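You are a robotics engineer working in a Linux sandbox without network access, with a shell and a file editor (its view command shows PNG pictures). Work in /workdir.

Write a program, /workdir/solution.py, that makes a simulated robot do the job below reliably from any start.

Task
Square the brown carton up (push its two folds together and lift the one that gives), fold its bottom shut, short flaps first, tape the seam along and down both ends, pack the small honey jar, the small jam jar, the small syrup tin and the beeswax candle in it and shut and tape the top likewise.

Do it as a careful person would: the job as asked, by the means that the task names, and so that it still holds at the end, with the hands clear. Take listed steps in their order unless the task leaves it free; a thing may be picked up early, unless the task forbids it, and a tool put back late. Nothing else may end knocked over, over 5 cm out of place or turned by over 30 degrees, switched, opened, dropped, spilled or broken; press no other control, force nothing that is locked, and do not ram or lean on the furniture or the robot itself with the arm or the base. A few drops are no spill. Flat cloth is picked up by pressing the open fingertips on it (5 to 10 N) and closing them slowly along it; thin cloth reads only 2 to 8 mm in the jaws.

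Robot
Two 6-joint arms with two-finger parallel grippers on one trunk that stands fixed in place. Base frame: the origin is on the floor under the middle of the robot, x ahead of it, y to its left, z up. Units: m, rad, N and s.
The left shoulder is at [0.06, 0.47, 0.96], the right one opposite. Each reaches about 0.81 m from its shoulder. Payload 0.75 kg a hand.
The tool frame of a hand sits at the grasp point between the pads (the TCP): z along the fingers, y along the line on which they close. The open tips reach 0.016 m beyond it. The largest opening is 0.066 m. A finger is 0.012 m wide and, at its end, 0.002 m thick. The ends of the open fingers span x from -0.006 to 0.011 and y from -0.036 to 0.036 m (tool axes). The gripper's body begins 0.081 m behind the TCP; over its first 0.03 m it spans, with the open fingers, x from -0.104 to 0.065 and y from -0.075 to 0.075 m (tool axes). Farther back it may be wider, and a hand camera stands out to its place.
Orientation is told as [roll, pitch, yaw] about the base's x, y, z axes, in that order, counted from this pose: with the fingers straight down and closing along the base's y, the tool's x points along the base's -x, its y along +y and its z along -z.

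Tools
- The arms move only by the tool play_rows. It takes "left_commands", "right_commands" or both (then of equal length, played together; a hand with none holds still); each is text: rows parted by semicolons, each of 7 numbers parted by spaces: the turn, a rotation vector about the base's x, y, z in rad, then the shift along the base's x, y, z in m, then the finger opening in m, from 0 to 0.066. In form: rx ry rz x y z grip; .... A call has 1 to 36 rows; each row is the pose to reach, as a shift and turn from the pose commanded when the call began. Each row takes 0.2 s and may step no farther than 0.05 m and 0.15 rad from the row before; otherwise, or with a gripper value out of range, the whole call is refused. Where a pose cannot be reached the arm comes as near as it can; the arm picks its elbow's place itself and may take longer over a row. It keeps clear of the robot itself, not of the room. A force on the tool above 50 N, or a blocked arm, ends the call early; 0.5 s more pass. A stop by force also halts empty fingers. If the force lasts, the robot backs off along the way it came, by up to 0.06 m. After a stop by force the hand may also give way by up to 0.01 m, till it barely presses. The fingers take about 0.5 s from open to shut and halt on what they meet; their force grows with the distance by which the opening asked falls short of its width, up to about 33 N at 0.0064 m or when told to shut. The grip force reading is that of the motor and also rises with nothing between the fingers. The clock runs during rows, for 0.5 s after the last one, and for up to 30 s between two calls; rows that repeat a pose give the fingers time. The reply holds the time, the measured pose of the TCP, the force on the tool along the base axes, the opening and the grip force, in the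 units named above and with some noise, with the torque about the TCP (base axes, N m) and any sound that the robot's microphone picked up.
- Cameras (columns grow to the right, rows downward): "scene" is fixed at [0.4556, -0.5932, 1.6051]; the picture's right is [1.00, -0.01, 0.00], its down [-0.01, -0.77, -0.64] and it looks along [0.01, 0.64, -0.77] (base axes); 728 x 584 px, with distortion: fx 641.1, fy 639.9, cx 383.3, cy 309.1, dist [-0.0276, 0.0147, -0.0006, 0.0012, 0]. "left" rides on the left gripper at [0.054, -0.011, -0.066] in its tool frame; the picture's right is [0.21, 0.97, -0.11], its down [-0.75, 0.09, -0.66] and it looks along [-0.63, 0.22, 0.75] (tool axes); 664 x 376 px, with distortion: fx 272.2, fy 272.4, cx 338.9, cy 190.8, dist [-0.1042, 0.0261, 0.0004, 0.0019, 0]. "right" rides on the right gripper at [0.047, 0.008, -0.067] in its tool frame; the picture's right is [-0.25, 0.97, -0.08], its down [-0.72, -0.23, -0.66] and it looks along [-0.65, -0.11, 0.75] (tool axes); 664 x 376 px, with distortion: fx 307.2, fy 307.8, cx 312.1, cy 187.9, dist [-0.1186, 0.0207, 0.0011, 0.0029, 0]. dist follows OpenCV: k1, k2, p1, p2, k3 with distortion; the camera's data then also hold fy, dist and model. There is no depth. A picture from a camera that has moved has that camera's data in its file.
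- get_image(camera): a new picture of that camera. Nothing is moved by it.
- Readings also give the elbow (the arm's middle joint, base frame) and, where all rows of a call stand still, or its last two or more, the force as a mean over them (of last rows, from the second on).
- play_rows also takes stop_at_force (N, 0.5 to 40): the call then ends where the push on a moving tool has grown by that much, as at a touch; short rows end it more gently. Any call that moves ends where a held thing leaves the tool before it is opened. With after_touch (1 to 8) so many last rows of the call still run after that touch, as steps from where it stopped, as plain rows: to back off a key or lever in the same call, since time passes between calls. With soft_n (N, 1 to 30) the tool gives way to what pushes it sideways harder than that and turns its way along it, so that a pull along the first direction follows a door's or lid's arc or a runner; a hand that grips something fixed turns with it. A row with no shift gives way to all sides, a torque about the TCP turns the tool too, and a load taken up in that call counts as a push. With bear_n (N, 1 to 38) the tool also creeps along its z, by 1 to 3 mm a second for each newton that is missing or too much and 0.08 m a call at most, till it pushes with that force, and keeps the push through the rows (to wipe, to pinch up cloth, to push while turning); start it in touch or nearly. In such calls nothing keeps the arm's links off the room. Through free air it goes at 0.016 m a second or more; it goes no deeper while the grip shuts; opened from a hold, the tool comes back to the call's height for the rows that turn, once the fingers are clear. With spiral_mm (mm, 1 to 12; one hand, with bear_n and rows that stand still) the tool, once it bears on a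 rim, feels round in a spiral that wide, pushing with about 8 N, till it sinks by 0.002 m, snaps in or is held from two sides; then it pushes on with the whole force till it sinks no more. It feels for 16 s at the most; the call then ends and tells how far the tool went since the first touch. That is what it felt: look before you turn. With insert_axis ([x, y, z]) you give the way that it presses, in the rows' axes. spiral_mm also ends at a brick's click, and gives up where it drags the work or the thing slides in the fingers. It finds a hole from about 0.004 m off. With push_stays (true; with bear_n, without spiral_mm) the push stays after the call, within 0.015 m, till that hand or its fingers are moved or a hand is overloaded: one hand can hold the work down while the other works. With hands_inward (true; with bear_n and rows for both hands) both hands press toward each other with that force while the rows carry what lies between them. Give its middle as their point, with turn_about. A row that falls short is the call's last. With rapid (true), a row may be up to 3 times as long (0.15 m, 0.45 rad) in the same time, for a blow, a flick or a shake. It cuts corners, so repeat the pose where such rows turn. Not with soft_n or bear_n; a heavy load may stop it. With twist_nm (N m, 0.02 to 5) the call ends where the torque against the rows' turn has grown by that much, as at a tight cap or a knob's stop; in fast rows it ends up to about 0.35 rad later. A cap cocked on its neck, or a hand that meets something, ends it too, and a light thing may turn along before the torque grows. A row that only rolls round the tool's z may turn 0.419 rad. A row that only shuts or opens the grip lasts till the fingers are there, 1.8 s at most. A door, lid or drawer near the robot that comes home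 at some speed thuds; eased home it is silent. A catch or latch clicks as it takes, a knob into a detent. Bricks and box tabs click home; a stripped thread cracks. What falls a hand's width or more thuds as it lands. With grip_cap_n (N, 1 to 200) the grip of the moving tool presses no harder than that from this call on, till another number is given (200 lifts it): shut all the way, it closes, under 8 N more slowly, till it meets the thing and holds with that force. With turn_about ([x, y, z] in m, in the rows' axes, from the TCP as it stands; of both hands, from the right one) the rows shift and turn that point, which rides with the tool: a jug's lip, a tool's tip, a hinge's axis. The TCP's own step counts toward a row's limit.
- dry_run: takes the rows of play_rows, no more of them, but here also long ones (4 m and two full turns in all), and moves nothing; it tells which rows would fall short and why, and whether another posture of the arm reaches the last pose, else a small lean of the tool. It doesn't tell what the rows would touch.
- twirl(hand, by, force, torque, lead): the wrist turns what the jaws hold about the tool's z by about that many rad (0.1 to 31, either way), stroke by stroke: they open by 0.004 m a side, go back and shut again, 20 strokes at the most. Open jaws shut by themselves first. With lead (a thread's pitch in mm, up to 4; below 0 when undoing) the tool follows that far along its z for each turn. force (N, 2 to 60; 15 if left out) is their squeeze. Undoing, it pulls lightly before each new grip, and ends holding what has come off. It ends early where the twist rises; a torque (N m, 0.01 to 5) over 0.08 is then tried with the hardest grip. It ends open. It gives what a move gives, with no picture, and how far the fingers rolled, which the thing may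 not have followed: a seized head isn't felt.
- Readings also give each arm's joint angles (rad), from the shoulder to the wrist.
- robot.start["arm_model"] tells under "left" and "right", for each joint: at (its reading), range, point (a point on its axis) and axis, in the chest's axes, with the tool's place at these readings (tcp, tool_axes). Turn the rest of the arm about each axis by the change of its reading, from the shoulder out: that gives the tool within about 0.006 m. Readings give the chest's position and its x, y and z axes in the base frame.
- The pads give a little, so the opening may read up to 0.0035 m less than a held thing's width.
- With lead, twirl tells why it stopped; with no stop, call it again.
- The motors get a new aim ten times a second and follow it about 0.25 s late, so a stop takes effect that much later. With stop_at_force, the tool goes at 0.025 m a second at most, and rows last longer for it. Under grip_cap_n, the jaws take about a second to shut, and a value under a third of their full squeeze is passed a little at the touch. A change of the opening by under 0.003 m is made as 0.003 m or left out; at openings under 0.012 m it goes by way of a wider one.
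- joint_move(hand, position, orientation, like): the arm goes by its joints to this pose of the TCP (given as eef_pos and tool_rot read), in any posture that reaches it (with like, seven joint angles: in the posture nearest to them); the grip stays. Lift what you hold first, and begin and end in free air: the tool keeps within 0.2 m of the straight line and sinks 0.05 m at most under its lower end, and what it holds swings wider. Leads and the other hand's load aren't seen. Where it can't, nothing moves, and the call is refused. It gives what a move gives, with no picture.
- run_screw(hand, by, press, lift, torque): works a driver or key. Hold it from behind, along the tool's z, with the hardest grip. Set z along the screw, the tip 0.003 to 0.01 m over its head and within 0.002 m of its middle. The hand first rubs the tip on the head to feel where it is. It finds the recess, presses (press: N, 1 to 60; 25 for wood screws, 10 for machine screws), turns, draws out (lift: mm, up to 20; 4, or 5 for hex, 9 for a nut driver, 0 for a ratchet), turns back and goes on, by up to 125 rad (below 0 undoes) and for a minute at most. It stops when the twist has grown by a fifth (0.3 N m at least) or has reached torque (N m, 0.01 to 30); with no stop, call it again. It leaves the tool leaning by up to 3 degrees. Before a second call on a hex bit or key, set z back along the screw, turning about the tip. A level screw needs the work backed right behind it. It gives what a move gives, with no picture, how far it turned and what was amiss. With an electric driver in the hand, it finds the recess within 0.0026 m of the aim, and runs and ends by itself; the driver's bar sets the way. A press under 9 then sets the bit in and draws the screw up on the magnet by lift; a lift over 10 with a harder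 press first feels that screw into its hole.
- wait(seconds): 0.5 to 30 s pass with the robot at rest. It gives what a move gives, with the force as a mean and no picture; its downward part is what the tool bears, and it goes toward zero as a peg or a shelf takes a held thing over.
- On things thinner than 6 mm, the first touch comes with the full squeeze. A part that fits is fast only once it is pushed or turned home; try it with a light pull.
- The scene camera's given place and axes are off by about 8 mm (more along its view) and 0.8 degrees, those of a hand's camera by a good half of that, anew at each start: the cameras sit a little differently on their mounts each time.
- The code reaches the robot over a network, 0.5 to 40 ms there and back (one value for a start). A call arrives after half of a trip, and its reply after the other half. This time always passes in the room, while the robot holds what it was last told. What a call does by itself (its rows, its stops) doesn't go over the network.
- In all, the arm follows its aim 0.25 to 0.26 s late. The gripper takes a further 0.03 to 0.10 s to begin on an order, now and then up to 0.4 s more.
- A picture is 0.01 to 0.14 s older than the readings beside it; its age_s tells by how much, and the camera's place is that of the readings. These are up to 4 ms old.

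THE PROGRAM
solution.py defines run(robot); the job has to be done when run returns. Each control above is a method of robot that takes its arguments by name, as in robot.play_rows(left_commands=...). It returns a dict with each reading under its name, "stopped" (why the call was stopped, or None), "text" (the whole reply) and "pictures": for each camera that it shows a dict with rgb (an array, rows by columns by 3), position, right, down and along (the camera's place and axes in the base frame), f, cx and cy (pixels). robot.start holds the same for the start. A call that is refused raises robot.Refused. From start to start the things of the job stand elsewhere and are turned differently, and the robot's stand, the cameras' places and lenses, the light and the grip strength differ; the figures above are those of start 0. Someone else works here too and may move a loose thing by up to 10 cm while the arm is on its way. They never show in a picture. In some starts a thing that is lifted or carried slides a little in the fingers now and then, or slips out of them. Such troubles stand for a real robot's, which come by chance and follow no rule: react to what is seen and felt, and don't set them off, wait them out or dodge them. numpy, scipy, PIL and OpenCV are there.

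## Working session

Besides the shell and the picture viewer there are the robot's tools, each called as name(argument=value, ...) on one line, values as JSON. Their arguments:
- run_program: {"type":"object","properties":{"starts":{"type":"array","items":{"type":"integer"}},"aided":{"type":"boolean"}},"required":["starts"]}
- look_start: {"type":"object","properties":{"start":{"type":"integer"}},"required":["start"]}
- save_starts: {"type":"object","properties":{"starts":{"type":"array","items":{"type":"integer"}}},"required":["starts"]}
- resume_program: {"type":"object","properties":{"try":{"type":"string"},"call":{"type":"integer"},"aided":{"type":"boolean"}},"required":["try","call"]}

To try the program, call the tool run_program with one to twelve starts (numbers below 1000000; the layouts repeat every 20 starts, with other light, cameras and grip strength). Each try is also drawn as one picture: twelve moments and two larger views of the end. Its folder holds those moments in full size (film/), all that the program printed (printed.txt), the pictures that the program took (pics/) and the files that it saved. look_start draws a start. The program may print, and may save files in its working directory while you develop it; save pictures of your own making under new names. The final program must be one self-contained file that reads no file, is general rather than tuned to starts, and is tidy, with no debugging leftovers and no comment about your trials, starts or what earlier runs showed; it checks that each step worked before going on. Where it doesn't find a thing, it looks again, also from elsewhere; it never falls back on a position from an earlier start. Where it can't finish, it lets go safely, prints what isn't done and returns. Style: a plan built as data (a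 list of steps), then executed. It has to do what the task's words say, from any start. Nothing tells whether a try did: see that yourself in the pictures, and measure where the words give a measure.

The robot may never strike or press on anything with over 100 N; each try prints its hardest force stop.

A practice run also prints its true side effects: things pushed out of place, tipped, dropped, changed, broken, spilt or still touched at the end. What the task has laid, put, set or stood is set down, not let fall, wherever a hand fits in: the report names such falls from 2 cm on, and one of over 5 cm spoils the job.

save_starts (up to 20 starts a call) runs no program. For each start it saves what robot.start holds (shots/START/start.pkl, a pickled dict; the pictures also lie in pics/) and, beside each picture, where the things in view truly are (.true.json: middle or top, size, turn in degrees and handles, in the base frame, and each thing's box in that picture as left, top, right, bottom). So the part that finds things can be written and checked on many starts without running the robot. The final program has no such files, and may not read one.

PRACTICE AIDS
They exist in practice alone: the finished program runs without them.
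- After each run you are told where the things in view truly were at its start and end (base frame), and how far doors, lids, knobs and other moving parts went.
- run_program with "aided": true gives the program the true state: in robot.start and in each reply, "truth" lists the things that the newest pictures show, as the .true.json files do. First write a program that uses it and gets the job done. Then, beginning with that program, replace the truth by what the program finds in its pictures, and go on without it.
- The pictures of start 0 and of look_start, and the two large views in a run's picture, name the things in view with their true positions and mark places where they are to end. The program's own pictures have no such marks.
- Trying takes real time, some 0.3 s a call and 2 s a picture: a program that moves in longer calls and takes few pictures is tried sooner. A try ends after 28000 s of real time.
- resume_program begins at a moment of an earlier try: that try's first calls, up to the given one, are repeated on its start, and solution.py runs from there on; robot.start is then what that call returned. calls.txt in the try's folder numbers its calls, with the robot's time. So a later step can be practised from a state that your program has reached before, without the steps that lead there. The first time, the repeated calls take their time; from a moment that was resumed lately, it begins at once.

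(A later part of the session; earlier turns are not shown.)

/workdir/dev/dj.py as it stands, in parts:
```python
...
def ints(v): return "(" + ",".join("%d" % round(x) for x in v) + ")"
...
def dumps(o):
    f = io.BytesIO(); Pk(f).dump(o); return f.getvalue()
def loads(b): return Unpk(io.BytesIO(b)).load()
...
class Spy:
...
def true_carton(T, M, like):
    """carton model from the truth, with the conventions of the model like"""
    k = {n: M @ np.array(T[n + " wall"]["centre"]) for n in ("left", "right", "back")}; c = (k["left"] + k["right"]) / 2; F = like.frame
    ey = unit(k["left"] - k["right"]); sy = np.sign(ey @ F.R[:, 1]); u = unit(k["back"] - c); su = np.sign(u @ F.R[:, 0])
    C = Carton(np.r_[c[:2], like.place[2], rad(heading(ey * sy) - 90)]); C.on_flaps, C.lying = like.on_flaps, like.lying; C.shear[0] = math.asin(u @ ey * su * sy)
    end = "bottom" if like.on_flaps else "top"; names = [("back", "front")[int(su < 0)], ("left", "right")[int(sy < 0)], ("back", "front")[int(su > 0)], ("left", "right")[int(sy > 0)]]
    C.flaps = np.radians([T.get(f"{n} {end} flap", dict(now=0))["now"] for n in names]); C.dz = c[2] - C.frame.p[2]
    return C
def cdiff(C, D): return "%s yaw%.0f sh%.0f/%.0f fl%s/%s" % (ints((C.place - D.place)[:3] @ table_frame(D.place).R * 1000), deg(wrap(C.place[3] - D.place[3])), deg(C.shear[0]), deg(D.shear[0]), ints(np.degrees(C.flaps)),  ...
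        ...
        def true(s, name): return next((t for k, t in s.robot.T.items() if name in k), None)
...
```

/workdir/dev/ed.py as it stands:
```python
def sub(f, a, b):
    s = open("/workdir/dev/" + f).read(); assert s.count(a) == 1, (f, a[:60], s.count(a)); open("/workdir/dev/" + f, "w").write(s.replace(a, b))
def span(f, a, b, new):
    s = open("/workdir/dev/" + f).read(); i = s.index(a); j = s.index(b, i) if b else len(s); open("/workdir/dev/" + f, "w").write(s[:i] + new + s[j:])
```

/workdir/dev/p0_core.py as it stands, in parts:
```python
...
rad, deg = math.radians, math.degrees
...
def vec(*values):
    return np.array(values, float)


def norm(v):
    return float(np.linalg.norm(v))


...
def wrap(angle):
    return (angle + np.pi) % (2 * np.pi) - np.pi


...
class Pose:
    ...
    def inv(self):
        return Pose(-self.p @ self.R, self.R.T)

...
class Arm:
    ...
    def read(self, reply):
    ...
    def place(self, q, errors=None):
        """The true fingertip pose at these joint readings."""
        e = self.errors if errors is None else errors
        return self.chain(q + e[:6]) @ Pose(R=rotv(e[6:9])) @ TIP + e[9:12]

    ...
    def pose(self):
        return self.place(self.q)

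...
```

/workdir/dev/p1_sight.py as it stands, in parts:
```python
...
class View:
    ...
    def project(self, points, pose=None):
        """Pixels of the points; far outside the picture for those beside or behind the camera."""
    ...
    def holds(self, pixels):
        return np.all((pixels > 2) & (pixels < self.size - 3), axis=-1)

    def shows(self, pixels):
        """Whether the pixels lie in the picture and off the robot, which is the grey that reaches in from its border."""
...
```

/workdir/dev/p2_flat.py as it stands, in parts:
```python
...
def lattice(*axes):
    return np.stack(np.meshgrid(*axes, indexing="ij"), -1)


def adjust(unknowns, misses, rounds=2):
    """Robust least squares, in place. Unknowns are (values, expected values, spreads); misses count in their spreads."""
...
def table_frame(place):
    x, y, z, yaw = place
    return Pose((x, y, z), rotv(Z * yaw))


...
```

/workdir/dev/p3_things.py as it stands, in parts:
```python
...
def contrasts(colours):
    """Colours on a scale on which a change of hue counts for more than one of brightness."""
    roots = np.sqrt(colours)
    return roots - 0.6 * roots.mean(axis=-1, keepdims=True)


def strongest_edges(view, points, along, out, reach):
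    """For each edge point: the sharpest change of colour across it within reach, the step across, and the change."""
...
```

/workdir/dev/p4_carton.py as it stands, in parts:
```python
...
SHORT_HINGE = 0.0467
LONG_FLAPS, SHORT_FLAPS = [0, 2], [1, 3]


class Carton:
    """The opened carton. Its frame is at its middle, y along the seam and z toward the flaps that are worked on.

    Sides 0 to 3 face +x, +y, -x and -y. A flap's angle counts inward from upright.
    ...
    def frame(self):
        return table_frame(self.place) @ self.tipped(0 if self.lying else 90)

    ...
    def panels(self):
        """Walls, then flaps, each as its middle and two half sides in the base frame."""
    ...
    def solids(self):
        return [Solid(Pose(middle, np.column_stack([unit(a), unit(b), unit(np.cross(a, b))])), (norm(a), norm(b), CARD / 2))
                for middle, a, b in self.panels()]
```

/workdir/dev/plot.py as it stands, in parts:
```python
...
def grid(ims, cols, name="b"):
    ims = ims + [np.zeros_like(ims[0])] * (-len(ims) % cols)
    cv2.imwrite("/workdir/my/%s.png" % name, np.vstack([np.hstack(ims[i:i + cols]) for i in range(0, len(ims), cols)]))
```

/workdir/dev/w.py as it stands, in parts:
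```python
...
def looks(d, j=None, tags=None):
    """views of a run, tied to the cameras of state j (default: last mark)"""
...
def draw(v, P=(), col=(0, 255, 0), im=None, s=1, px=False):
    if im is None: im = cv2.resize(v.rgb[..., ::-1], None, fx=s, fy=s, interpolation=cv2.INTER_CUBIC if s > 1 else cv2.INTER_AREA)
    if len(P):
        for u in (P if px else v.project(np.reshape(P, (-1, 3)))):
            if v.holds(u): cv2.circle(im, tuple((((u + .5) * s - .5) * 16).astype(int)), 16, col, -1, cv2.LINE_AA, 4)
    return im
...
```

```bash
cd /workdir/dev; cat > ds.py <<'E'
"""dataset of carton inspections"""
exec(open("/workdir/dev/w.py").read())
def groups(d):
    try: j, V = looks(d)
    except Exception as e: return []
    out, cur = [], []
    for v in V:
        if getattr(v.then, "carton", None) is None: continue
        if cur and (v.camera.name in [u.camera.name for u in cur]): cur = []
        cur.append(v)
        if v.camera.name == "scene":
            g = v.then.carton
            try: D = true_carton(v.T, v.then.M, g)
            except KeyError: cur = []; continue
            c = g.frame @ (Z * 0.015)
            hands = cur[:-1]
            if hands and all(norm(u.project(c) - u.centre) < 130 for u in hands):
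                out.append(dict(run=d.split("/")[-1], tag=v.tag, n=v.n, views=cur, guess=g, truth=D, job=v.then))
            cur = []
    return out
def load():
    return loads(open("/workdir/dev/ds.pkl", "rb").read())
if __name__ == "__main__" and sys.argv[0].endswith("ds.py"):
    G = []
    for d in sorted(glob.glob("/workdir/runs/*")):
        if int(d.split("/")[-1][:3]) >= 59: G += groups(d)
    for g in G:
        for v in g["views"]: v.smooth = None; del v.then, v.T
    open("/workdir/dev/ds.pkl", "wb").write(dumps(G))
    for i, g in enumerate(G): print(i, g["run"], g["tag"], "".join(v.camera.name[0] for v in g["views"]), cdiff(g["guess"], g["truth"]), "dz%.0f" % (g["truth"].dz * 1000))
E
python3 ds.py; ls -la ds.pkl
```

```text
0 059_start1 square_up lrs (-21,11,0) yaw-27 sh0/-26 fl(0,0,0,0)/(0,0,0,0) dz-2
1 059_start1 fold_short_flaps lrs (46,-11,0) yaw-26 sh0/-23 fl(0,85,0,85)/(-1,1,0,0) dz-2
2 059_start2 square_up lrs (39,-22,0) yaw-31 sh0/-25 fl(0,0,0,0)/(0,1,0,0) dz-1
3 059_start2 fold_short_flaps lrs (-51,-83,0) yaw-58 sh0/-26 fl(0,85,0,85)/(-1,1,1,0) dz-1
4 060_start5 square_up lrs (20,-8,0) yaw-24 sh0/-23 fl(0,0,0,0)/(0,0,0,0) dz-1
5 060_start5 fold_short_flaps lrs (-10,-31,0) yaw-49 sh0/-36 fl(0,85,0,85)/(-1,1,-1,1) dz-1
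6 060_start8 square_up lrs (25,-11,0) yaw-25 sh0/-24 fl(0,0,0,0)/(0,0,0,0) dz-1
7 060_start8 fold_short_flaps lrs (9,-35,0) yaw-46 sh0/-37 fl(0,85,0,85)/(0,1,-1,1) dz-1
8 061_start4 square_up lrs (-42,-13,0) yaw37 sh-20/7 fl(0,0,0,0)/(0,0,0,0) dz-1
9 061_start4 drag_to_work lrs (-55,28,0) yaw27 sh0/-2 fl(0,0,0,0)/(-2,35,0,94) dz0
10 061_start4 drag_to_work lrs (-48,44,0) yaw23 sh0/-3 fl(0,0,0,0)/(-2,27,0,55) dz-1
11 061_start4 drag_to_work lrs (-65,56,0) yaw19 sh0/-2 fl(0,0,0,0)/(-1,19,2,55) dz2
12 061_start4 drag_to_work lrs (-87,85,0) yaw13 sh0/-3 fl(0,0,0,0)/(-1,17,1,55) dz-1
13 061_start8 square_up lrs (40,-25,0) yaw-12 sh-20/-26 fl(0,0,0,0)/(0,0,0,0) dz-1
14 061_start8 drag_to_work lrs (15,-40,0) yaw0 sh0/26 fl(0,0,0,0)/(0,0,-1,2) dz0
15 061_start8 drag_to_work lrs (65,-81,0) yaw17 sh0/-0 fl(0,0,0,0)/(4,82,-2,1) dz-1
16 061_start8 drag_to_work lrs (65,-81,0) yaw18 sh0/0 fl(0,0,0,0)/(4,82,-2,1) dz-1
17 062_start8 square_up lrs (-2,16,0) yaw-1 sh-24/-25 fl(0,0,0,0)/(0,0,0,0) dz-1
18 063_start8 square_up lrs (-2,16,0) yaw-1 sh-24/-25 fl(0,0,0,0)/(0,0,0,0) dz-1
19 063_start8 stand_up ls (-16,-15,0) yaw1 sh-25/-39 fl(0,0,0,0)/(0,0,0,0) dz0
20 065_start8 stand_up ls (-16,-15,0) yaw1 sh-25/-39 fl(0,0,0,0)/(0,0,0,0) dz0
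21 066_start8 stand_up ls (-16,-15,0) yaw1 sh-25/-39 fl(0,0,0,0)/(0,0,0,0) dz0
22 067_start8 stand_up ls (-16,-15,0) yaw1 sh-25/-39 fl(0,0,0,0)/(0,0,0,0) dz0
23 067_start8 fold_first lrs (-52,36,0) yaw-30 sh0/-2 fl(28,90,90,90)/(27,80,0,88) dz-1
24 067_start8 fold_first lrs (-55,36,0) yaw-30 sh0/-2 fl(90,90,90,90)/(30,81,0,88) dz-0
25 068_start28 square_up lrs (0,17,0) yaw-1 sh-24/-24 fl(0,0,0,0)/(0,0,0,0) dz-1
26 068_start28 stand_up ls (-26,-24,0) yaw2 sh-24/-46 fl(0,0,0,0)/(1,0,0,0) dz2
27 069_start24 square_up lrs (-4,-111,0) yaw-1 sh-24/-51 fl(0,0,0,0)/(0,0,0,0) dz-1
28 069_start24 square_up ls (9,8,0) yaw1 sh-51/-41 fl(0,0,0,0)/(-1,0,0,0) dz1
29 069_start24 stand_up lrs (-3,-16,0) yaw-2 sh0/-14 fl(0,25,0,0)/(-1,16,-2,0) dz-1
30 069_start24 fold_short lrs (-15,37,0) yaw-60 sh-14/-44 fl(-1,84,-2,84)/(-1,8,-4,1) dz-1
31 069_start27 square_up lrs (2,19,0) yaw-0 sh-24/-28 fl(0,0,0,0)/(0,0,0,0) dz-1
32 069_start27 square_up ls (-80,21,0) yaw8 sh-28/-14 fl(0,0,0,0)/(-4,0,0,0) dz17
33 069_start27 stand_up lrs (-66,-9,0) yaw-4 sh0/-15 fl(0,25,0,0)/(1,17,-3,0) dz-2
34 069_start27 stand_up lrs (-23,22,0) yaw-42 sh0/-25 fl(1,17,-3,0)/(1,17,-6,0) dz-2
35 069_start28 square_up lrs (0,15,0) yaw-1 sh-24/-24 fl(0,0,0,0)/(0,0,0,0) dz0
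36 069_start28 square_up ls (-17,-13,0) yaw2 sh-24/-36 fl(0,0,0,0)/(1,0,0,0) dz3
37 069_start28 stand_up lrs (0,3,0) yaw-3 sh0/-3 fl(0,25,0,0)/(-1,17,0,0) dz-1
38 070_start27 square_up lrs (2,19,0) yaw-0 sh-24/-28 fl(0,0,0,0)/(0,0,0,0) dz-1
39 070_start27 stand_up ls (6,18,0) yaw-0 sh-28/-15 fl(0,0,0,0)/(0,1,0,0) dz0
40 070_start27 fold_first lrs (1,-8,0) yaw0 sh0/-3 fl(0,84,0,0)/(0,96,0,0) dz-2
41 070_start27 fold_first lrs (-64,5,0) yaw-0 sh0/-2 fl(0,96,0,0)/(0,88,0,0) dz-2
42 074_start27 fold_first lrs (1,-8,0) yaw0 sh0/-3 fl(0,84,0,0)/(0,96,0,0) dz-2
43 074_start27 fold_first lrs (2,4,0) yaw-2 sh0/-1 fl(0,96,0,0)/(0,84,0,0) dz-2
44 075_start27 aslant lrs (0,0,0) yaw0 sh-1/-1 fl(0,84,0,0)/(0,84,0,0) dz-2
45 075_start27 fold_long lrs (-97,-106,0) yaw-13 sh-1/1 fl(52,87,52,87)/(16,86,44,-14) dz-2
46 075_start27 fold_long lrs (-27,3,0) yaw1 sh0/0 fl(16,86,44,-14)/(16,86,44,-11) dz-2
47 075_start27 fold_long lrs (-29,3,0) yaw1 sh0/0 fl(16,86,44,-11)/(16,86,44,-11) dz-2
48 075_start27 fold_long lrs (-33,4,0) yaw1 sh0/0 fl(16,86,44,-11)/(16,86,44,-11) dz-2
49 075_start27 fold_long lrs (-31,3,0) yaw1 sh0/0 fl(16,86,44,-11)/(16,86,44,-11) dz-2
50 075_start27 fold_long lrs (-24,3,0) yaw1 sh0/0 fl(16,86,44,-11)/(16,86,44,-11) dz-2
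51 077_start27 fold_first lrs (1,-8,0) yaw0 sh0/-3 fl(0,84,0,0)/(0,96,0,0) dz-2
52 077_start27 fold_first lrs (1,43,0) yaw-8 sh-3/-2 fl(0,96,0,0)/(0,77,0,40) dz-2
53 077_start27 fold_first lrs (-14,-2,0) yaw-1 sh-2/-2 fl(0,77,0,40)/(0,77,-2,40) dz-2
54 079_start27 fold_first lrs (1,-8,0) yaw0 sh0/-3 fl(0,84,0,0)/(0,96,0,0) dz-2
55 080_start27 fold_first lrs (1,-8,0) yaw0 sh0/-3 fl(0,84,0,0)/(0,96,0,0) dz-2
56 080_start27 fold_long lrs (7,0,0) yaw0 sh-3/-2 fl(50,87,50,87)/(53,89,46,89) dz-2
57 080_start27 fold_long lrs (2,0,0) yaw0 sh-2/-2 fl(53,89,46,89)/(53,89,46,89) dz-2
58 081_start27 fold_long lrs (7,0,0) yaw0 sh-3/-2 fl(50,87,50,87)/(53,89,46,89) dz-2
59 081_start27 fold_long lrs (2,-1,0) yaw0 sh-2/-2 fl(53,89,46,89)/(53,89,46,89) dz-2
60 082_start27 aslant lrs (0,0,0) yaw0 sh-2/-2 fl(53,89,46,89)/(53,89,46,89) dz-2
61 082_start27 gun ls (0,0,0) yaw0 sh-2/-2 fl(53,89,46,89)/(53,89,46,89) dz-2
62 083_start27 tape lrs (-2,-2,0) yaw-0 sh-2/-2 fl(90,90,90,90)/(90,90,90,90) dz-2
63 083_start27 tape lrs (-13,1,0) yaw-3 sh0/-2 fl(90,90,90,90)/(90,90,90,90) dz-2
64 083_start27 turn_over lrs (-2,0,0) yaw1 sh0/2 fl(0,0,0,0)/(0,0,1,0) dz-1
65 083_start27 turn_over lrs (-2,2,0) yaw1 sh2/2 fl(0,0,1,0)/(0,0,0,0) dz-1
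66 083_start27 pack:a:0 lrs (0,0,0) yaw0 sh2/2 fl(0,0,0,0)/(0,0,0,0) dz-1
67 083_start27 pack:b:1 lrs (1,0,0) yaw-0 sh2/2 fl(0,0,0,0)/(0,0,-2,0) dz-1
68 083_start27 pack:b:1 lrs (-5,-5,0) yaw-2 sh2/2 fl(0,0,-2,0)/(0,0,-1,0) dz-1
69 083_start27 pack:c:2 lrs (0,0,0) yaw0 sh2/2 fl(0,0,-1,0)/(0,0,-1,0) dz-1
70 083_start27 pack:d:3 lrs (0,0,0) yaw0 sh2/2 fl(0,0,-1,0)/(0,0,-2,0) dz-1
71 083_start27 pack:d:3 ls (0,0,0) yaw0 sh2/2 fl(0,0,-2,0)/(2,0,-2,0) dz-1
72 083_start27 fold_first:top lrs (2,-3,0) yaw1 sh0/2 fl(0,84,0,0)/(0,80,-1,0) dz-1
73 083_start27 fold_long:top lrs (2,0,0) yaw-1 sh2/2 fl(50,87,50,87)/(53,89,46,89) dz-1
74 083_start27 fold_long:top lrs (-1,0,0) yaw2 sh2/2 fl(53,89,46,89)/(53,89,46,89) dz-1
75 083_start27 gun ls (0,0,0) yaw0 sh2/2 fl(53,89,46,89)/(53,89,46,89) dz-1
76 084_start120 square_up lrs (-4,16,0) yaw-2 sh-24/-24 fl(0,0,0,0)/(0,0,1,0) dz-1
77 084_start120 stand_up ls (4,14,0) yaw0 sh-24/-16 fl(0,0,0,0)/(0,0,1,0) dz1
78 084_start120 fold_first lrs (-14,61,0) yaw-8 sh0/-1 fl(0,84,0,0)/(1,0,1,0) dz-2
79 084_start120 fold_first lrs (5,28,0) yaw-0 sh-1/-21 fl(1,0,1,0)/(1,0,1,0) dz-2
80 084_start125 square_up lrs (1,14,0) yaw-0 sh-24/-24 fl(0,0,0,0)/(0,0,0,0) dz-0
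81 084_start125 stand_up ls (5,8,0) yaw0 sh-24/-17 fl(0,0,0,0)/(1,0,0,0) dz1
82 084_start125 fold_first lrs (-3,-6,0) yaw1 sh0/-2 fl(0,84,0,0)/(0,77,-1,0) dz-1
83 084_start125 fold_long lrs (8,-1,0) yaw-2 sh-2/-2 fl(50,87,50,87)/(53,89,46,89) dz-1
84 084_start125 fold_long lrs (1,1,0) yaw-0 sh-2/-2 fl(53,89,46,89)/(53,89,46,89) dz-1
85 084_start125 gun ls (0,0,0) yaw0 sh-2/-2 fl(53,89,46,89)/(53,89,46,89) dz-1
86 084_start138 square_up lrs (0,12,0) yaw-0 sh-24/-23 fl(0,0,0,0)/(0,0,0,0) dz0
87 084_start138 stand_up ls (2,9,0) yaw0 sh-23/-16 fl(0,0,0,0)/(1,0,0,0) dz-1
88 084_start138 fold_first lrs (-2,50,0) yaw-11 sh0/-2 fl(0,84,0,0)/(1,1,0,0) dz-1
89 084_start138 fold_first lrs (3,17,0) yaw0 sh-2/-13 fl(1,1,0,0)/(1,1,0,0) dz-1
90 085_start125 aslant lrs (0,0,0) yaw0 sh-2/-2 fl(53,89,46,89)/(53,89,46,89) dz-1
91 085_start125 gun ls (0,0,0) yaw0 sh-2/-2 fl(53,89,46,89)/(53,89,46,89) dz-1
92 085_start125 laid lrs (-2,-2,0) yaw0 sh-2/-2 fl(90,90,90,90)/(90,90,90,90) dz-1
93 085_start125 tape lrs (-15,1,0) yaw-4 sh0/-3 fl(90,90,90,90)/(90,90,90,90) dz-1
94 085_start125 turn_over lrs (-2,-2,0) yaw1 sh0/2 fl(0,0,0,0)/(0,0,1,0) dz-1
95 085_start125 turn_over lrs (0,1,0) yaw0 sh2/2 fl(0,0,1,0)/(0,0,1,0) dz-1
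96 085_start125 pack:a:0 lrs (0,0,0) yaw0 sh2/2 fl(0,0,1,0)/(0,0,1,0) dz-1
97 085_start125 pack:a:0 lrs (-1,0,0) yaw1 sh2/2 fl(0,0,1,0)/(0,0,0,0) dz-1
98 085_start125 pack:b:1 lrs (4,-1,0) yaw-1 sh2/2 fl(0,0,0,0)/(0,0,-2,0) dz-1
99 085_start125 pack:c:2 lrs (0,0,0) yaw0 sh2/2 fl(0,0,-2,0)/(0,0,-2,0) dz-1
100 085_start125 pack:c:2 lrs (-3,-4,0) yaw-1 sh2/2 fl(0,0,-2,0)/(0,0,-1,0) dz-1
101 085_start125 pack:c:2 rs (0,0,0) yaw0 sh2/2 fl(0,0,-1,0)/(0,0,-1,0) dz-1
102 085_start125 pack:d:3 lrs (0,0,0) yaw0 sh2/2 fl(0,0,-1,0)/(0,0,-1,0) dz-1
103 085_start125 pack:d:3 ls (0,0,0) yaw0 sh2/2 fl(0,0,-1,0)/(0,0,-1,0) dz-1
104 085_start125 fold_first:top lrs (3,0,0) yaw1 sh0/2 fl(0,84,0,0)/(-1,82,-1,0) dz-1
105 085_start125 fold_long:top lrs (0,4,0) yaw-5 sh2/1 fl(50,87,50,87)/(53,89,46,88) dz-1
106 085_start125 fold_long:top lrs (-11,-5,0) yaw8 sh1/1 fl(53,89,46,88)/(53,89,46,88) dz-1
107 085_start125 fold_long:top lrs (-11,-5,0) yaw8 sh1/1 fl(53,89,46,88)/(53,89,46,88) dz-1
108 087_start125 gun ls (0,0,0) yaw0 sh-2/-2 fl(53,89,46,89)/(53,89,46,89) dz-1
109 087_start125 laid lrs (-3,-5,0) yaw0 sh-2/-2 fl(90,90,90,90)/(90,90,90,90) dz-1
110 087_start125 tape lrs (-13,2,0) yaw-4 sh0/-1 fl(90,90,90,90)/(90,90,90,90) dz-1
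111 087_start125 turn_over lrs (-2,-1,0) yaw1 sh0/2 fl(0,0,0,0)/(-1,0,1,0) dz-1
112 087_start125 turn_over lrs (-1,1,0) yaw0 sh2/2 fl(-1,0,1,0)/(-1,0,1,0) dz-1
113 087_start125 pack:a:0 lrs (0,0,0) yaw0 sh2/2 fl(-1,0,1,0)/(-1,0,1,0) dz-1
114 087_start125 pack:a:0 lrs (0,0,0) yaw0 sh2/2 fl(-1,0,1,0)/(-1,0,1,0) dz-1
115 092_start125 again ls (-3,-6,0) yaw0 sh-2/-2 fl(90,90,90,90)/(90,90,90,90) dz-1
116 093_start200 square_up lrs (-1,16,0) yaw-2 sh-24/-28 fl(0,0,0,0)/(0,0,1,0) dz-1
117 093_start200 stand_up ls (7,16,0) yaw0 sh-28/-16 fl(0,0,0,0)/(1,0,1,0) dz3
118 093_start200 fold_first lrs (-2,7,0) yaw-1 sh0/2 fl(0,84,0,0)/(0,43,-1,0) dz-2
119 093_start200 fold_first lrs (-1,9,0) yaw0 sh2/-5 fl(0,43,-1,0)/(0,43,-2,0) dz-2
120 093_start201 square_up lrs (2,19,0) yaw-1 sh-24/-28 fl(0,0,0,0)/(0,0,0,0) dz-2
121 093_start201 stand_up ls (7,14,0) yaw1 sh-28/-18 fl(0,0,0,0)/(1,0,0,0) dz1
122 093_start201 fold_first lrs (3,-4,0) yaw3 sh0/-2 fl(0,84,0,0)/(0,92,-1,0) dz-2
123 093_start201 fold_long lrs (8,-1,0) yaw-1 sh-2/-2 fl(50,87,50,87)/(53,89,46,89) dz-2
124 093_start201 fold_long lrs (2,0,0) yaw0 sh-2/-1 fl(53,89,46,89)/(53,89,46,89) dz-2
125 093_start201 gun ls (0,0,0) yaw0 sh-1/-1 fl(53,89,46,89)/(53,89,46,89) dz-2
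126 093_start201 laid lrs (-3,-3,0) yaw-0 sh-1/-2 fl(90,90,90,90)/(90,90,90,90) dz-2
127 093_start201 tape lrs (-22,1,0) yaw-5 sh0/-2 fl(90,90,90,90)/(90,90,90,90) dz-2
128 093_start201 turn_over lrs (0,-1,0) yaw0 sh0/2 fl(0,0,0,0)/(0,0,1,0) dz-1
129 093_start201 turn_over lrs (-2,0,0) yaw-1 sh2/2 fl(0,0,1,0)/(0,0,1,0) dz-1
130 093_start201 turn_over rs (0,0,0) yaw0 sh2/2 fl(0,0,1,0)/(0,0,1,0) dz-1
131 093_start201 pack:a:0 lrs (0,0,0) yaw0 sh2/2 fl(0,0,1,0)/(0,0,1,0) dz-1
132 093_start201 pack:a:0 lrs (-2,2,0) yaw1 sh2/2 fl(0,0,1,0)/(0,0,0,0) dz-1
133 093_start206 square_up lrs (2,14,0) yaw-1 sh-24/-31 fl(0,0,0,0)/(0,0,0,0) dz0
134 093_start206 stand_up ls (4,18,0) yaw1 sh-31/-18 fl(0,0,0,0)/(0,0,0,0) dz0
135 093_start206 fold_first lrs (0,-5,0) yaw0 sh0/-3 fl(0,84,0,0)/(0,128,0,0) dz-1
136 093_start206 fold_long lrs (2,0,0) yaw-2 sh-3/-2 fl(50,87,50,87)/(53,89,46,89) dz-1
137 093_start206 fold_long lrs (3,2,0) yaw0 sh-2/-2 fl(53,89,46,89)/(52,89,46,89) dz-1
138 093_start206 gun ls (0,0,0) yaw0 sh-2/-2 fl(52,89,46,89)/(52,89,46,89) dz-1
139 093_start206 laid lrs (-2,-1,0) yaw0 sh-2/-2 fl(90,90,90,90)/(90,90,90,90) dz-1
140 093_start206 tape lrs (-24,3,0) yaw-6 sh0/-2 fl(90,90,90,90)/(90,90,90,90) dz-1
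141 093_start206 turn_over lrs (-2,-1,0) yaw0 sh0/2 fl(0,0,0,0)/(0,0,0,0) dz0
142 093_start206 turn_over lrs (-1,0,0) yaw-1 sh2/2 fl(0,0,0,0)/(0,0,0,0) dz0
143 093_start206 pack:a:0 lrs (0,0,0) yaw0 sh2/2 fl(0,0,0,0)/(0,0,0,0) dz0
144 093_start212 square_up lrs (1,8,0) yaw-0 sh-24/-22 fl(0,0,0,0)/(0,0,0,0) dz-1
145 093_start212 stand_up ls (3,9,0) yaw1 sh-22/-16 fl(0,0,0,0)/(0,0,0,0) dz0
146 093_start212 fold_first lrs (-2,-6,0) yaw-0 sh0/-2 fl(0,84,0,0)/(0,79,0,0) dz-1
147 093_start212 fold_first lrs (-2,1,0) yaw0 sh-2/-2 fl(0,79,0,0)/(0,79,0,0) dz-1
148 093_start212 fold_long lrs (8,-1,0) yaw-1 sh-2/-2 fl(50,87,50,87)/(53,89,46,89) dz-1
149 093_start212 fold_long lrs (2,1,0) yaw-0 sh-2/-2 fl(53,89,46,89)/(53,89,46,89) dz-1
150 093_start212 gun ls (0,0,0) yaw0 sh-2/-2 fl(53,89,46,89)/(53,89,46,89) dz-1
151 093_start212 laid lrs (-2,-4,0) yaw0 sh-2/-2 fl(90,90,90,90)/(90,90,90,90) dz-1
152 093_start212 tape lrs (2,0,0) yaw-3 sh0/-2 fl(90,90,90,90)/(90,90,90,90) dz-1
153 093_start212 turn_over lrs (-1,-2,0) yaw0 sh0/2 fl(0,0,0,0)/(0,0,1,0) dz0
154 093_start212 turn_over lrs (0,2,0) yaw1 sh2/2 fl(0,0,1,0)/(0,0,0,0) dz0
155 093_start213 square_up lrs (-1,8,0) yaw0 sh-24/-23 fl(0,0,0,0)/(0,0,0,0) dz-1
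156 093_start213 stand_up ls (3,8,0) yaw0 sh-23/-17 fl(0,0,0,0)/(1,0,0,0) dz1
157 093_start213 fold_first lrs (0,-6,0) yaw0 sh0/-3 fl(0,84,0,0)/(0,81,-1,0) dz-2
158 093_start213 fold_long lrs (10,2,0) yaw-0 sh-3/-1 fl(50,87,50,87)/(53,88,46,89) dz-2
159 093_start213 fold_long lrs (1,-2,0) yaw-0 sh-1/-1 fl(53,88,46,89)/(53,88,46,89) dz-2
160 093_start213 gun ls (0,0,0) yaw0 sh-1/-1 fl(53,88,46,89)/(53,88,46,89) dz-2
161 093_start213 laid lrs (-2,-5,0) yaw0 sh-1/-1 fl(90,90,90,90)/(90,90,90,90) dz-2
162 093_start213 tape lrs (-5,1,0) yaw-4 sh0/-1 fl(90,90,90,90)/(90,90,90,90) dz-2
163 093_start213 turn_over lrs (-1,0,0) yaw1 sh0/2 fl(0,0,0,0)/(0,0,1,0) dz-1
164 093_start213 turn_over lrs (-1,-1,0) yaw-0 sh2/1 fl(0,0,1,0)/(0,0,0,0) dz-1
165 093_start213 turn_over rs (0,0,0) yaw0 sh1/1 fl(0,0,0,0)/(0,0,0,0) dz-1
166 093_start213 pack:a:0 lrs (0,0,0) yaw0 sh1/1 fl(0,0,0,0)/(0,0,0,0) dz-1
167 093_start218 square_up lrs (2,12,0) yaw-1 sh-24/-24 fl(0,0,0,0)/(0,0,0,0) dz0
168 093_start218 stand_up ls (3,11,0) yaw0 sh-24/-16 fl(0,0,0,0)/(0,0,0,0) dz1
169 093_start218 fold_first lrs (2,-8,0) yaw0 sh0/-2 fl(0,84,0,0)/(0,94,-1,0) dz-1
170 093_start218 fold_long lrs (11,1,0) yaw0 sh-2/-2 fl(50,87,50,87)/(53,89,46,89) dz-1
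171 093_start218 fold_long lrs (1,0,0) yaw0 sh-2/-2 fl(53,89,46,89)/(53,89,46,89) dz-1
172 093_start218 gun ls (0,0,0) yaw0 sh-2/-2 fl(53,89,46,89)/(53,89,46,89) dz-1
173 093_start218 laid lrs (-5,-3,0) yaw-1 sh-2/-2 fl(90,90,90,90)/(90,90,90,90) dz-1
174 093_start218 tape lrs (-14,1,0) yaw-5 sh0/-2 fl(90,90,90,90)/(90,90,90,90) dz-1
175 093_start218 turn_over lrs (-3,-1,0) yaw0 sh0/2 fl(0,0,0,0)/(-1,0,0,0) dz0
176 093_start218 turn_over lrs (1,2,0) yaw1 sh2/2 fl(-1,0,0,0)/(-1,0,0,0) dz0
177 093_start218 pack:a:0 lrs (0,0,0) yaw-0 sh2/2 fl(-1,0,0,0)/(-1,0,0,0) dz0
178 093_start218 pack:a:0 lrs (-1,0,0) yaw-0 sh2/2 fl(-1,0,0,0)/(-1,0,-1,0) dz0
179 096_start213 turn_over lrs (-1,0,0) yaw1 sh0/2 fl(0,0,0,0)/(0,0,1,0) dz-1
180 096_start213 flare lrs (-13,-27,0) yaw12 sh2/2 fl(-15,0,-15,0)/(-8,0,-20,0) dz-1
181 096_start213 flare lrs (0,0,0) yaw0 sh2/2 fl(-8,0,-20,0)/(-8,0,-20,0) dz-1
182 096_start213 flare lrs (0,-2,0) yaw-1 sh2/2 fl(-8,0,-20,0)/(-8,0,-20,0) dz-1
183 096_start213 flare rs (0,0,0) yaw0 sh2/2 fl(-8,0,-20,0)/(-8,0,-20,0) dz-1
184 096_start213 pack:a:0 lrs (0,0,0) yaw0 sh2/2 fl(-8,0,-20,0)/(-8,0,-20,0) dz-1
185 096_start213 pack:b:1 lrs (0,0,0) yaw0 sh2/2 fl(-8,0,-20,0)/(-8,0,-20,0) dz-1
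186 096_start213 pack:c:2 lrs (0,0,0) yaw0 sh2/2 fl(-8,0,-20,0)/(-8,0,-20,0) dz-1
187 096_start213 pack:c:2 lrs (0,0,0) yaw0 sh2/2 fl(-8,0,-20,0)/(-8,0,-20,0) dz-1
188 096_start213 pack:c:2 lrs (-4,1,0) yaw0 sh2/1 fl(-8,0,-20,0)/(-8,0,-20,0) dz-1
189 096_start213 pack:d:3 lrs (0,0,0) yaw0 sh1/1 fl(-8,0,-20,0)/(-8,0,-20,0) dz-1
190 096_start213 pack:d:3 lrs (1,3,0) yaw1 sh1/1 fl(-8,0,-20,0)/(-8,0,-20,0) dz-1
191 096_start213 pack:d:3 ls (0,0,0) yaw0 sh1/1 fl(-8,0,-20,0)/(-8,0,-20,0) dz-1
192 096_start213 fold_first:top lrs (7,-3,0) yaw-0 sh0/1 fl(0,84,0,0)/(-8,81,-20,0) dz-1
193 096_start213 fold_long:top lrs (9,1,0) yaw-0 sh1/1 fl(50,87,50,87)/(53,88,45,88) dz-1
194 096_start213 fold_long:top lrs (-1,0,0) yaw-0 sh1/1 fl(53,88,45,88)/(53,88,45,88) dz-1
195 096_start213 gun ls (0,0,0) yaw0 sh1/1 fl(53,88,45,88)/(53,88,45,88) dz-1
196 096_start213 laid lrs (-1,-7,0) yaw0 sh1/1 fl(90,90,90,90)/(90,90,90,90) dz-1
-rw-r--r-- 1 agent agent 534397335 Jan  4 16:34 ds.pkl
```

```bash
cd /workdir/dev; cat > tk.py <<'E'
exec(open("/workdir/dev/ds.py").read())
G = load()
def ready(g):
    for v in g["views"]:
        if v.smooth is None: v.smooth = cv2.GaussianBlur(v.rgb.astype(np.float32), (0, 0), 0.8)
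    return g["views"]
def crop(v, im, c, W=330, H=250):
    u = v.project(c); k = 0.23 * v.focus[0] / (v.pose.inv() @ c)[2] / (W / 2)
    out = cv2.warpAffine(im, np.array([[k, 0, u[0] - k * W / 2], [0, k, u[1] - k * H / 2]]), (W, H), flags=cv2.WARP_INVERSE_MAP | cv2.INTER_LINEAR)
    return out[::-1, ::-1].copy() if v.camera.arm else out
E
cat > /tmp/a.py <<'E'
exec(open("/workdir/dev/tk.py").read())
ims = []
for i in (167, 169, 170, 173, 187):
    for v in ready(G[i]): ims.append(crop(v, draw(v), G[i]["truth"].frame.p, 400, 300))
grid(ims, 3)
E
python3 /tmp/a.py
```

```text
(no output)
```

View /workdir/my/b.png

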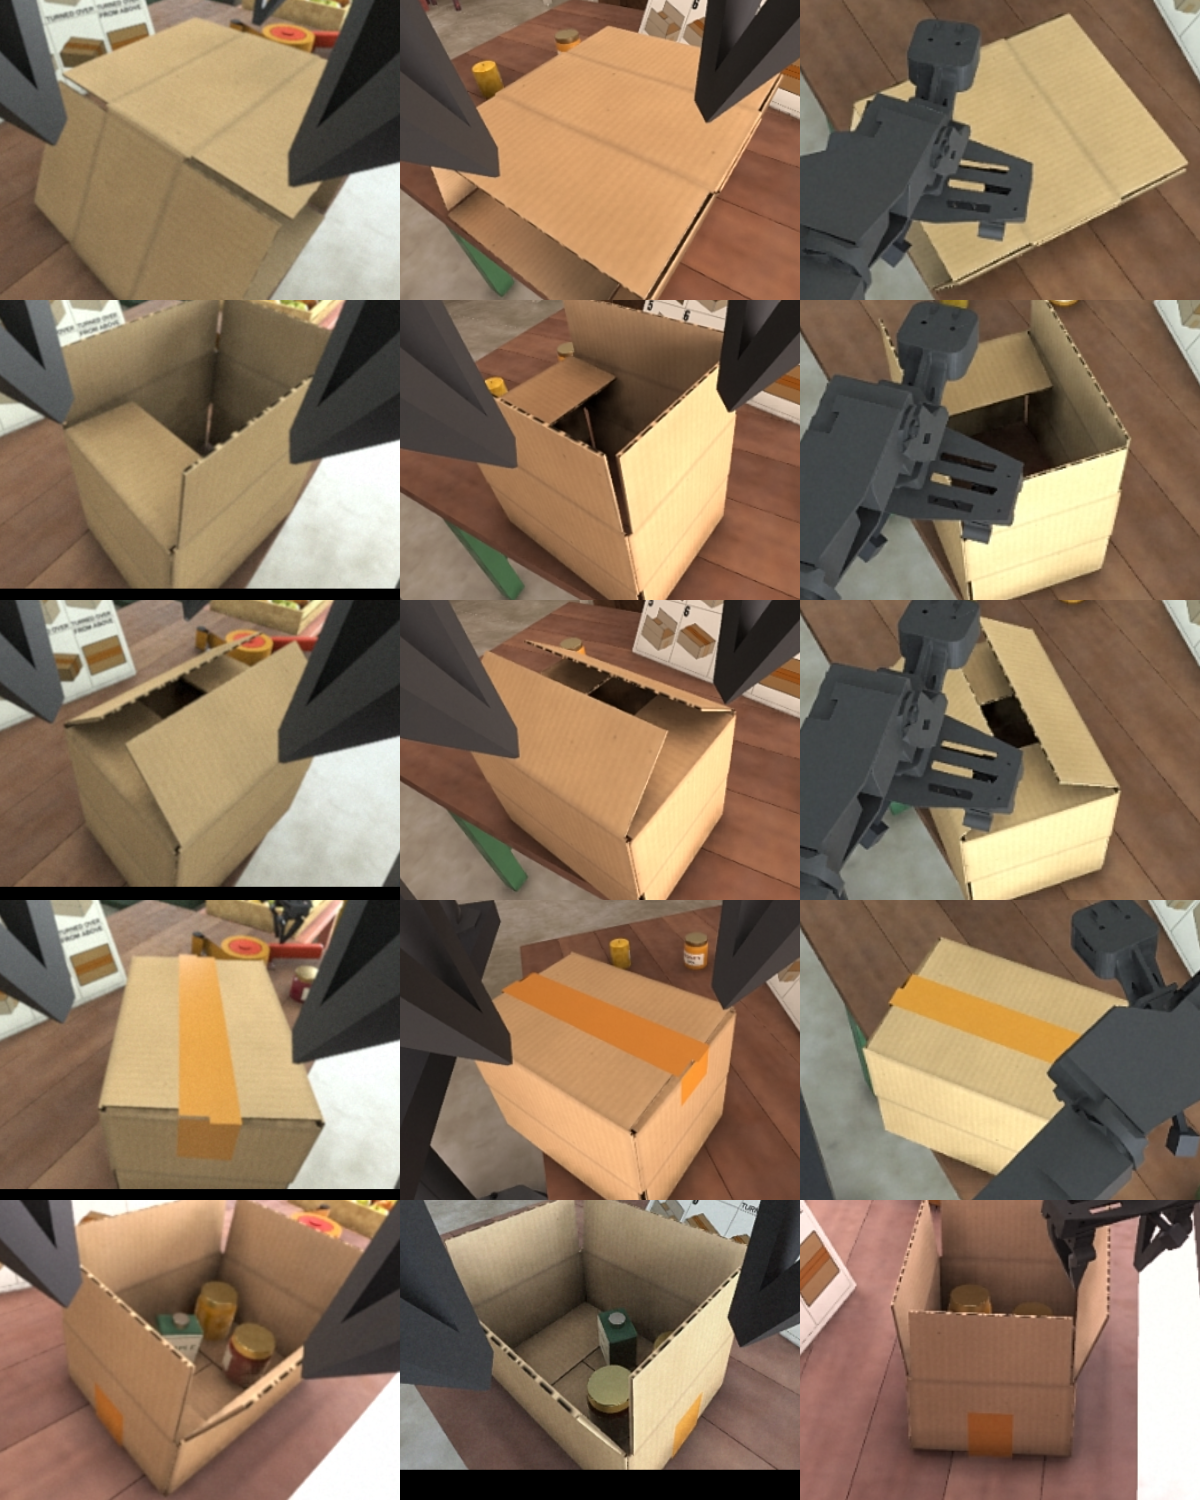

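```bash
cd /workdir/dev; cat >> p4_carton.py <<'E'

    def edges(self):
        """Points on the edges of all panels, the ways along the edges and the ways out from them."""
        return (PANEL_EDGES[:, None] @ self.panels()).reshape(3, -1, 3)

    def hides(self, points, eye):
        """Whether a panel lies between each point and the eye."""
        hidden = False
        for solid in self.solids():
            start, ends = solid.pose.inv() @ eye, solid.pose.inv() @ points
            pierced = start + (ends - start) * start[2] / (start[2] - ends[:, 2:] + 1e-9)
            hidden |= (ends[:, 2] * np.sign(start[2]) < -0.002) & np.all(np.abs(pierced) < solid.half + 0.002, axis=1)
        return hidden


def edge_field(view, blur):
    """The way that edges run round each pixel, as cosine and sine of twice their angle; about 1 long on a clear edge."""
    colours = contrasts(view.smooth)
    slope = np.gradient(colours, axis=0) - 1j * np.gradient(colours, axis=1)
    field = np.sum(slope ** 2, axis=2) / (np.sum(np.abs(slope) ** 2, axis=2) + SOFT)
    return cv2.GaussianBlur(np.dstack([field.real, field.imag]), (0, 0), blur) * math.hypot(1, blur * 0.7)


def edge_fit(carton, fields, shifts=np.zeros((1, 3))):
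    """For each shift of the carton and each point on its edges that a view should show: how clearly it does."""
    points, along, _ = carton.edges()
    fits = []
    for view, field in fields.items():
        pose = view.pose
        seen = ~carton.hides(points, pose.p)
        run = (view.project(points[seen] + along[seen] * 0.01, pose) - view.project(points[seen], pose)) @ (1, 1j)
        pixels = view.project(points[seen] + shifts[:, None], pose)
        columns, rows = np.moveaxis(np.clip(pixels + 0.5, 0, view.size - 1).astype(int), -1, 0)
        fit = (field[rows, columns] @ (1, 1j) * np.exp(-2j * np.angle(run))).real
        fits.append(np.where(view.holds(pixels) & (view.shows(pixels) | NOMASK), fit.clip(0, CAP), np.nan))
    return np.hstack(fits)


def search_carton(carton, fields, reach):
    """Tries places, shears and flap angles round those that the carton is thought to have, and keeps the best."""
    def best_of(trials, shifts=np.zeros((1, 3))):
        results = []
        for cost, carton.place, carton.shear, carton.flaps in trials:
            gains = np.nansum(edge_fit(carton, fields, shifts) - BASE, axis=1) - cost
            results.append((gains.max(), carton.place + np.r_[shifts[gains.argmax()], 0], carton.shear, carton.flaps))
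        _, carton.place, carton.shear, carton.flaps = max(results, key=lambda result: result[0])

    for count in (round(reach / 0.01), 2):
        steps = np.arange(-count, count + 1)
        best_of([(0, carton.place + (0, 0, 0, rad(4 * turn)), carton.shear + rad(6 * shear), carton.flaps)
                 for turn in steps for shear in steps[np.abs(steps) <= 2 + count // 4]], lattice(steps * 0.01, steps * 0.01, [0]).reshape(-1, 3))
        for side in np.eye(4)[LONG_FLAPS + SHORT_FLAPS]:
            best_of([(min(abs(angle - deg(carton.flaps @ side)), 30) * FLAPCOST, carton.place, carton.shear, np.where(side, rad(angle), carton.flaps))
                     for angle in range(-40, 131, 5)])


def refine_carton(carton, views):
    """Fits place, shear and flap angles to the edges near to where they are thought to be."""
    def misses():
        points = carton.edges()[0]
        return np.concatenate([np.sum((view.project(points[good], pose) - found) * weights, axis=1)
                               for view, pose, (good, found, weights) in zip(views, poses, matches)])

    poses = [view.pose for view in views]
    unknowns = [(values, values.copy(), spreads) for values, spreads in
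                ((carton.place, vec(0.02, 0.02, 0.0002, 0.1)), (carton.shear, vec(0.1)), (carton.flaps, np.full(4, 0.05)))]
    for reach in (0.008, 0.005, 0.003):
        points, along, out = carton.edges()
        matches = []
        for view, pose in zip(views, poses):
            found, normals, span, change = strongest_edges(view, points, along, out, reach)
            good = (change > CHANGE) & view.holds(found) & ~carton.hides(points, pose.p)
            matches.append((good, found[good], (normals / (1 + span / 2)[:, None])[good]))
        adjust(unknowns, misses)
E
PYTHONPATH=. python3 - <<'E'
from ed import *
sub("p4_carton.py", """LONG_FLAPS, SHORT_FLAPS = [0, 2], [1, 3]
""", """LONG_FLAPS, SHORT_FLAPS = [0, 2], [1, 3]
# Points round a panel, the ways along its edges and the ways out, as shares of its middle and its half sides.
PANEL_EDGES = np.stack([(X + out + along * share, along, out) for along, out in ((Y, Z), (Y, -Z), (Z, Y), (Z, -Y))
                        for share in np.linspace(-0.85, 0.85, 10 if along[1] else 5)], axis=1)
SOFT, NOMASK, CAP, BASE, FLAPCOST, CHANGE = 0.01, False, 1.0, 0.15, 0.03, 0.25
""")
E
cat >> tk.py <<'E'
import copy
def errs(C, D):
    e = np.r_[(C.place - D.place)[:3] @ table_frame(D.place).R * 1000, deg(wrap(C.place[3] - D.place[3])), deg(C.shear[0] - D.shear[0]), np.degrees(C.flaps - D.flaps)]
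    return np.delete(e, 2)
def run1(g, C=None, reach=0.04):
    V = ready(g); C = C or copy.deepcopy(g["guess"])
    search_carton(C, {v: edge_field(v, 4) for v in V}, reach); refine_carton(C, V)
    f = edge_fit(C, {v: edge_field(v, 1.5) for v in V})
    return C, np.nanmean(f), np.isfinite(f).sum()
def over(g, *Cs, W=400, H=300):
    ims = []
    for v in ready(g):
        im = draw(v)
        for C, col in zip(Cs, [(0, 255, 0), (255, 0, 0)]):
            P = C.edges()[0]; draw(v, P[~C.hides(P, v.pose.p)], col, im)
        ims.append(crop(v, im, g["truth"].frame.p, W, H))
    return ims + [ims[0] * 0] * (3 - len(ims))
SET = [i for i, g in enumerate(G) if i >= 76 and (len(g["views"]) == 3 or g["views"][0].camera.name == "left") and g["tag"] != "again"] + [17, 19, 25, 35, 36, 38, 39, 40, 56, 61, 62, 64, 72, 73]
E
cat > /tmp/a.py <<'E'
exec(open("/workdir/dev/tk.py").read())
E = []; t = time.time()
for i in SET[::3]:
    g = G[i]; C, s, n = run1(g); e = errs(C, g["truth"]); E.append(np.r_[e, s, n])
    if np.any(np.abs(e) > (5, 5, 2, 3, 6, 8, 6, 8)): print(i, g["tag"], len(g["views"]), ints(e), "%.2f" % s, n)
E = np.array(E); print(len(E), np.median(E, 0), np.percentile(np.abs(E), 90, 0), E[:, -2:].min(0), (time.time() - t) / len(E))
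E
python3 /tmp/a.py
```

```text
85 gun 2 (0,0,0,0,0,39,-1,-1) 0.73 318
91 gun 2 (0,0,0,1,-1,39,-1,-129) 0.67 352
107 fold_long:top 3 (0,0,0,0,1,39,-2,-3) 0.78 470
110 tape 3 (0,-1,0,0,-65,37,19,-104) 0.65 501
123 fold_long 3 (0,0,0,0,0,31,2,-2) 0.81 408
126 laid 3 (0,-1,0,0,-108,-6,-65,-2) 0.60 438
133 square_up 3 (1,0,0,0,0,10,-3,1) 0.71 325
136 fold_long 3 (0,2,0,0,0,36,-4,0) 0.73 455
139 laid 3 (0,0,0,0,23,-1,-110,-5) 0.63 498
151 laid 3 (0,-1,-1,0,16,34,17,-111) 0.66 485
160 gun 2 (0,-1,0,0,-2,42,0,-2) 0.78 340
170 fold_long 3 (0,0,0,0,0,1,-1,-114) 0.81 415
173 laid 3 (0,0,0,0,40,-6,-116,-113) 0.64 421
195 gun 2 (0,-1,0,0,-2,40,0,-1) 0.78 339
62 tape 3 (0,-2,0,0,12,-6,10,-110) 0.63 444
44 [ -0.079  -0.279  -0.11    0.121  -0.439   0.273  -0.028  -0.533   0.68  473.   ] [  0.853   1.003   0.472   0.656  14.743  38.059  14.973 108.311   0.783 522.4  ] [  0.568 288.   ] 1.4220751253041355
```

```bash
cd /workdir/dev; cat > /tmp/a.py <<'E'
exec(open("/workdir/dev/tk.py").read())
# flap profiles at the refined true pose: margin of the true angle over the best wrong one
R = {}
for i in SET[::2] + [45, 52, 118, 29]:
    g = G[i]; V = ready(g); C = copy.deepcopy(g["truth"]); refine_carton(C, V); true = g["truth"].flaps.copy()
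    for blur in (2, 4):
        F = {v: edge_field(v, blur) for v in V}
        for side in range(4):
            A = np.arange(-40, 131, 4); fits = []
            for a in A:
                C.flaps = true.copy(); C.flaps[side] = rad(a); fits.append(edge_fit(C, F))
            for base in (0.15, 0.3, 0.45, 0.6):
                s = np.array([np.nansum(f - base) for f in fits]); near = np.abs(A - deg(true[side])) < 6; far = np.abs(A - deg(true[side])) > 15
                if side % 2 and true[side] > 1.3: near = A > 75; far = A < 65
                R.setdefault((blur, base), []).append((s[near].max() - s[far].max(), i, side))
for k, r in R.items():
    m = np.array([x[0] for x in r]); print(k, np.percentile(m, (0, 2, 5, 10, 25, 50)).round(1), [(x[1], x[2]) for x in sorted(r)[:6]])
E
python3 /tmp/a.py
```

```text
(2, 0.15) [-15.3  -7.9  -3.9   0.2   8.   14.7] [(174, 0), (126, 0), (109, 0), (161, 2), (92, 0), (161, 0)]
(2, 0.3) [-6.4 -3.7 -0.4  2.7  9.2 14.9] [(151, 2), (174, 2), (151, 0), (174, 0), (109, 2), (161, 2)]
(2, 0.45) [-6.5 -2.2  2.3  4.9  9.2 15.1] [(174, 2), (151, 0), (45, 0), (92, 2), (109, 2), (151, 2)]
(2, 0.6) [-11.4  -2.6   1.2   3.    8.4  13.8] [(45, 0), (174, 2), (36, 0), (103, 0), (151, 0), (36, 2)]
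(4, 0.15) [-25.8 -11.8  -6.6  -0.4   6.5  12.9] [(174, 0), (126, 0), (109, 0), (92, 0), (161, 2), (161, 0)]
(4, 0.3) [-15.   -5.3  -2.    1.1   7.   13.3] [(174, 0), (126, 0), (174, 2), (161, 2), (109, 0), (174, 3)]
(4, 0.45) [-8.4 -2.8  0.6  3.4  7.6 13.6] [(174, 2), (45, 0), (109, 2), (151, 0), (92, 2), (151, 2)]
(4, 0.6) [-13.5  -2.6   1.3   3.    8.9  13.5] [(45, 0), (174, 2), (180, 2), (92, 2), (109, 2), (151, 0)]
```

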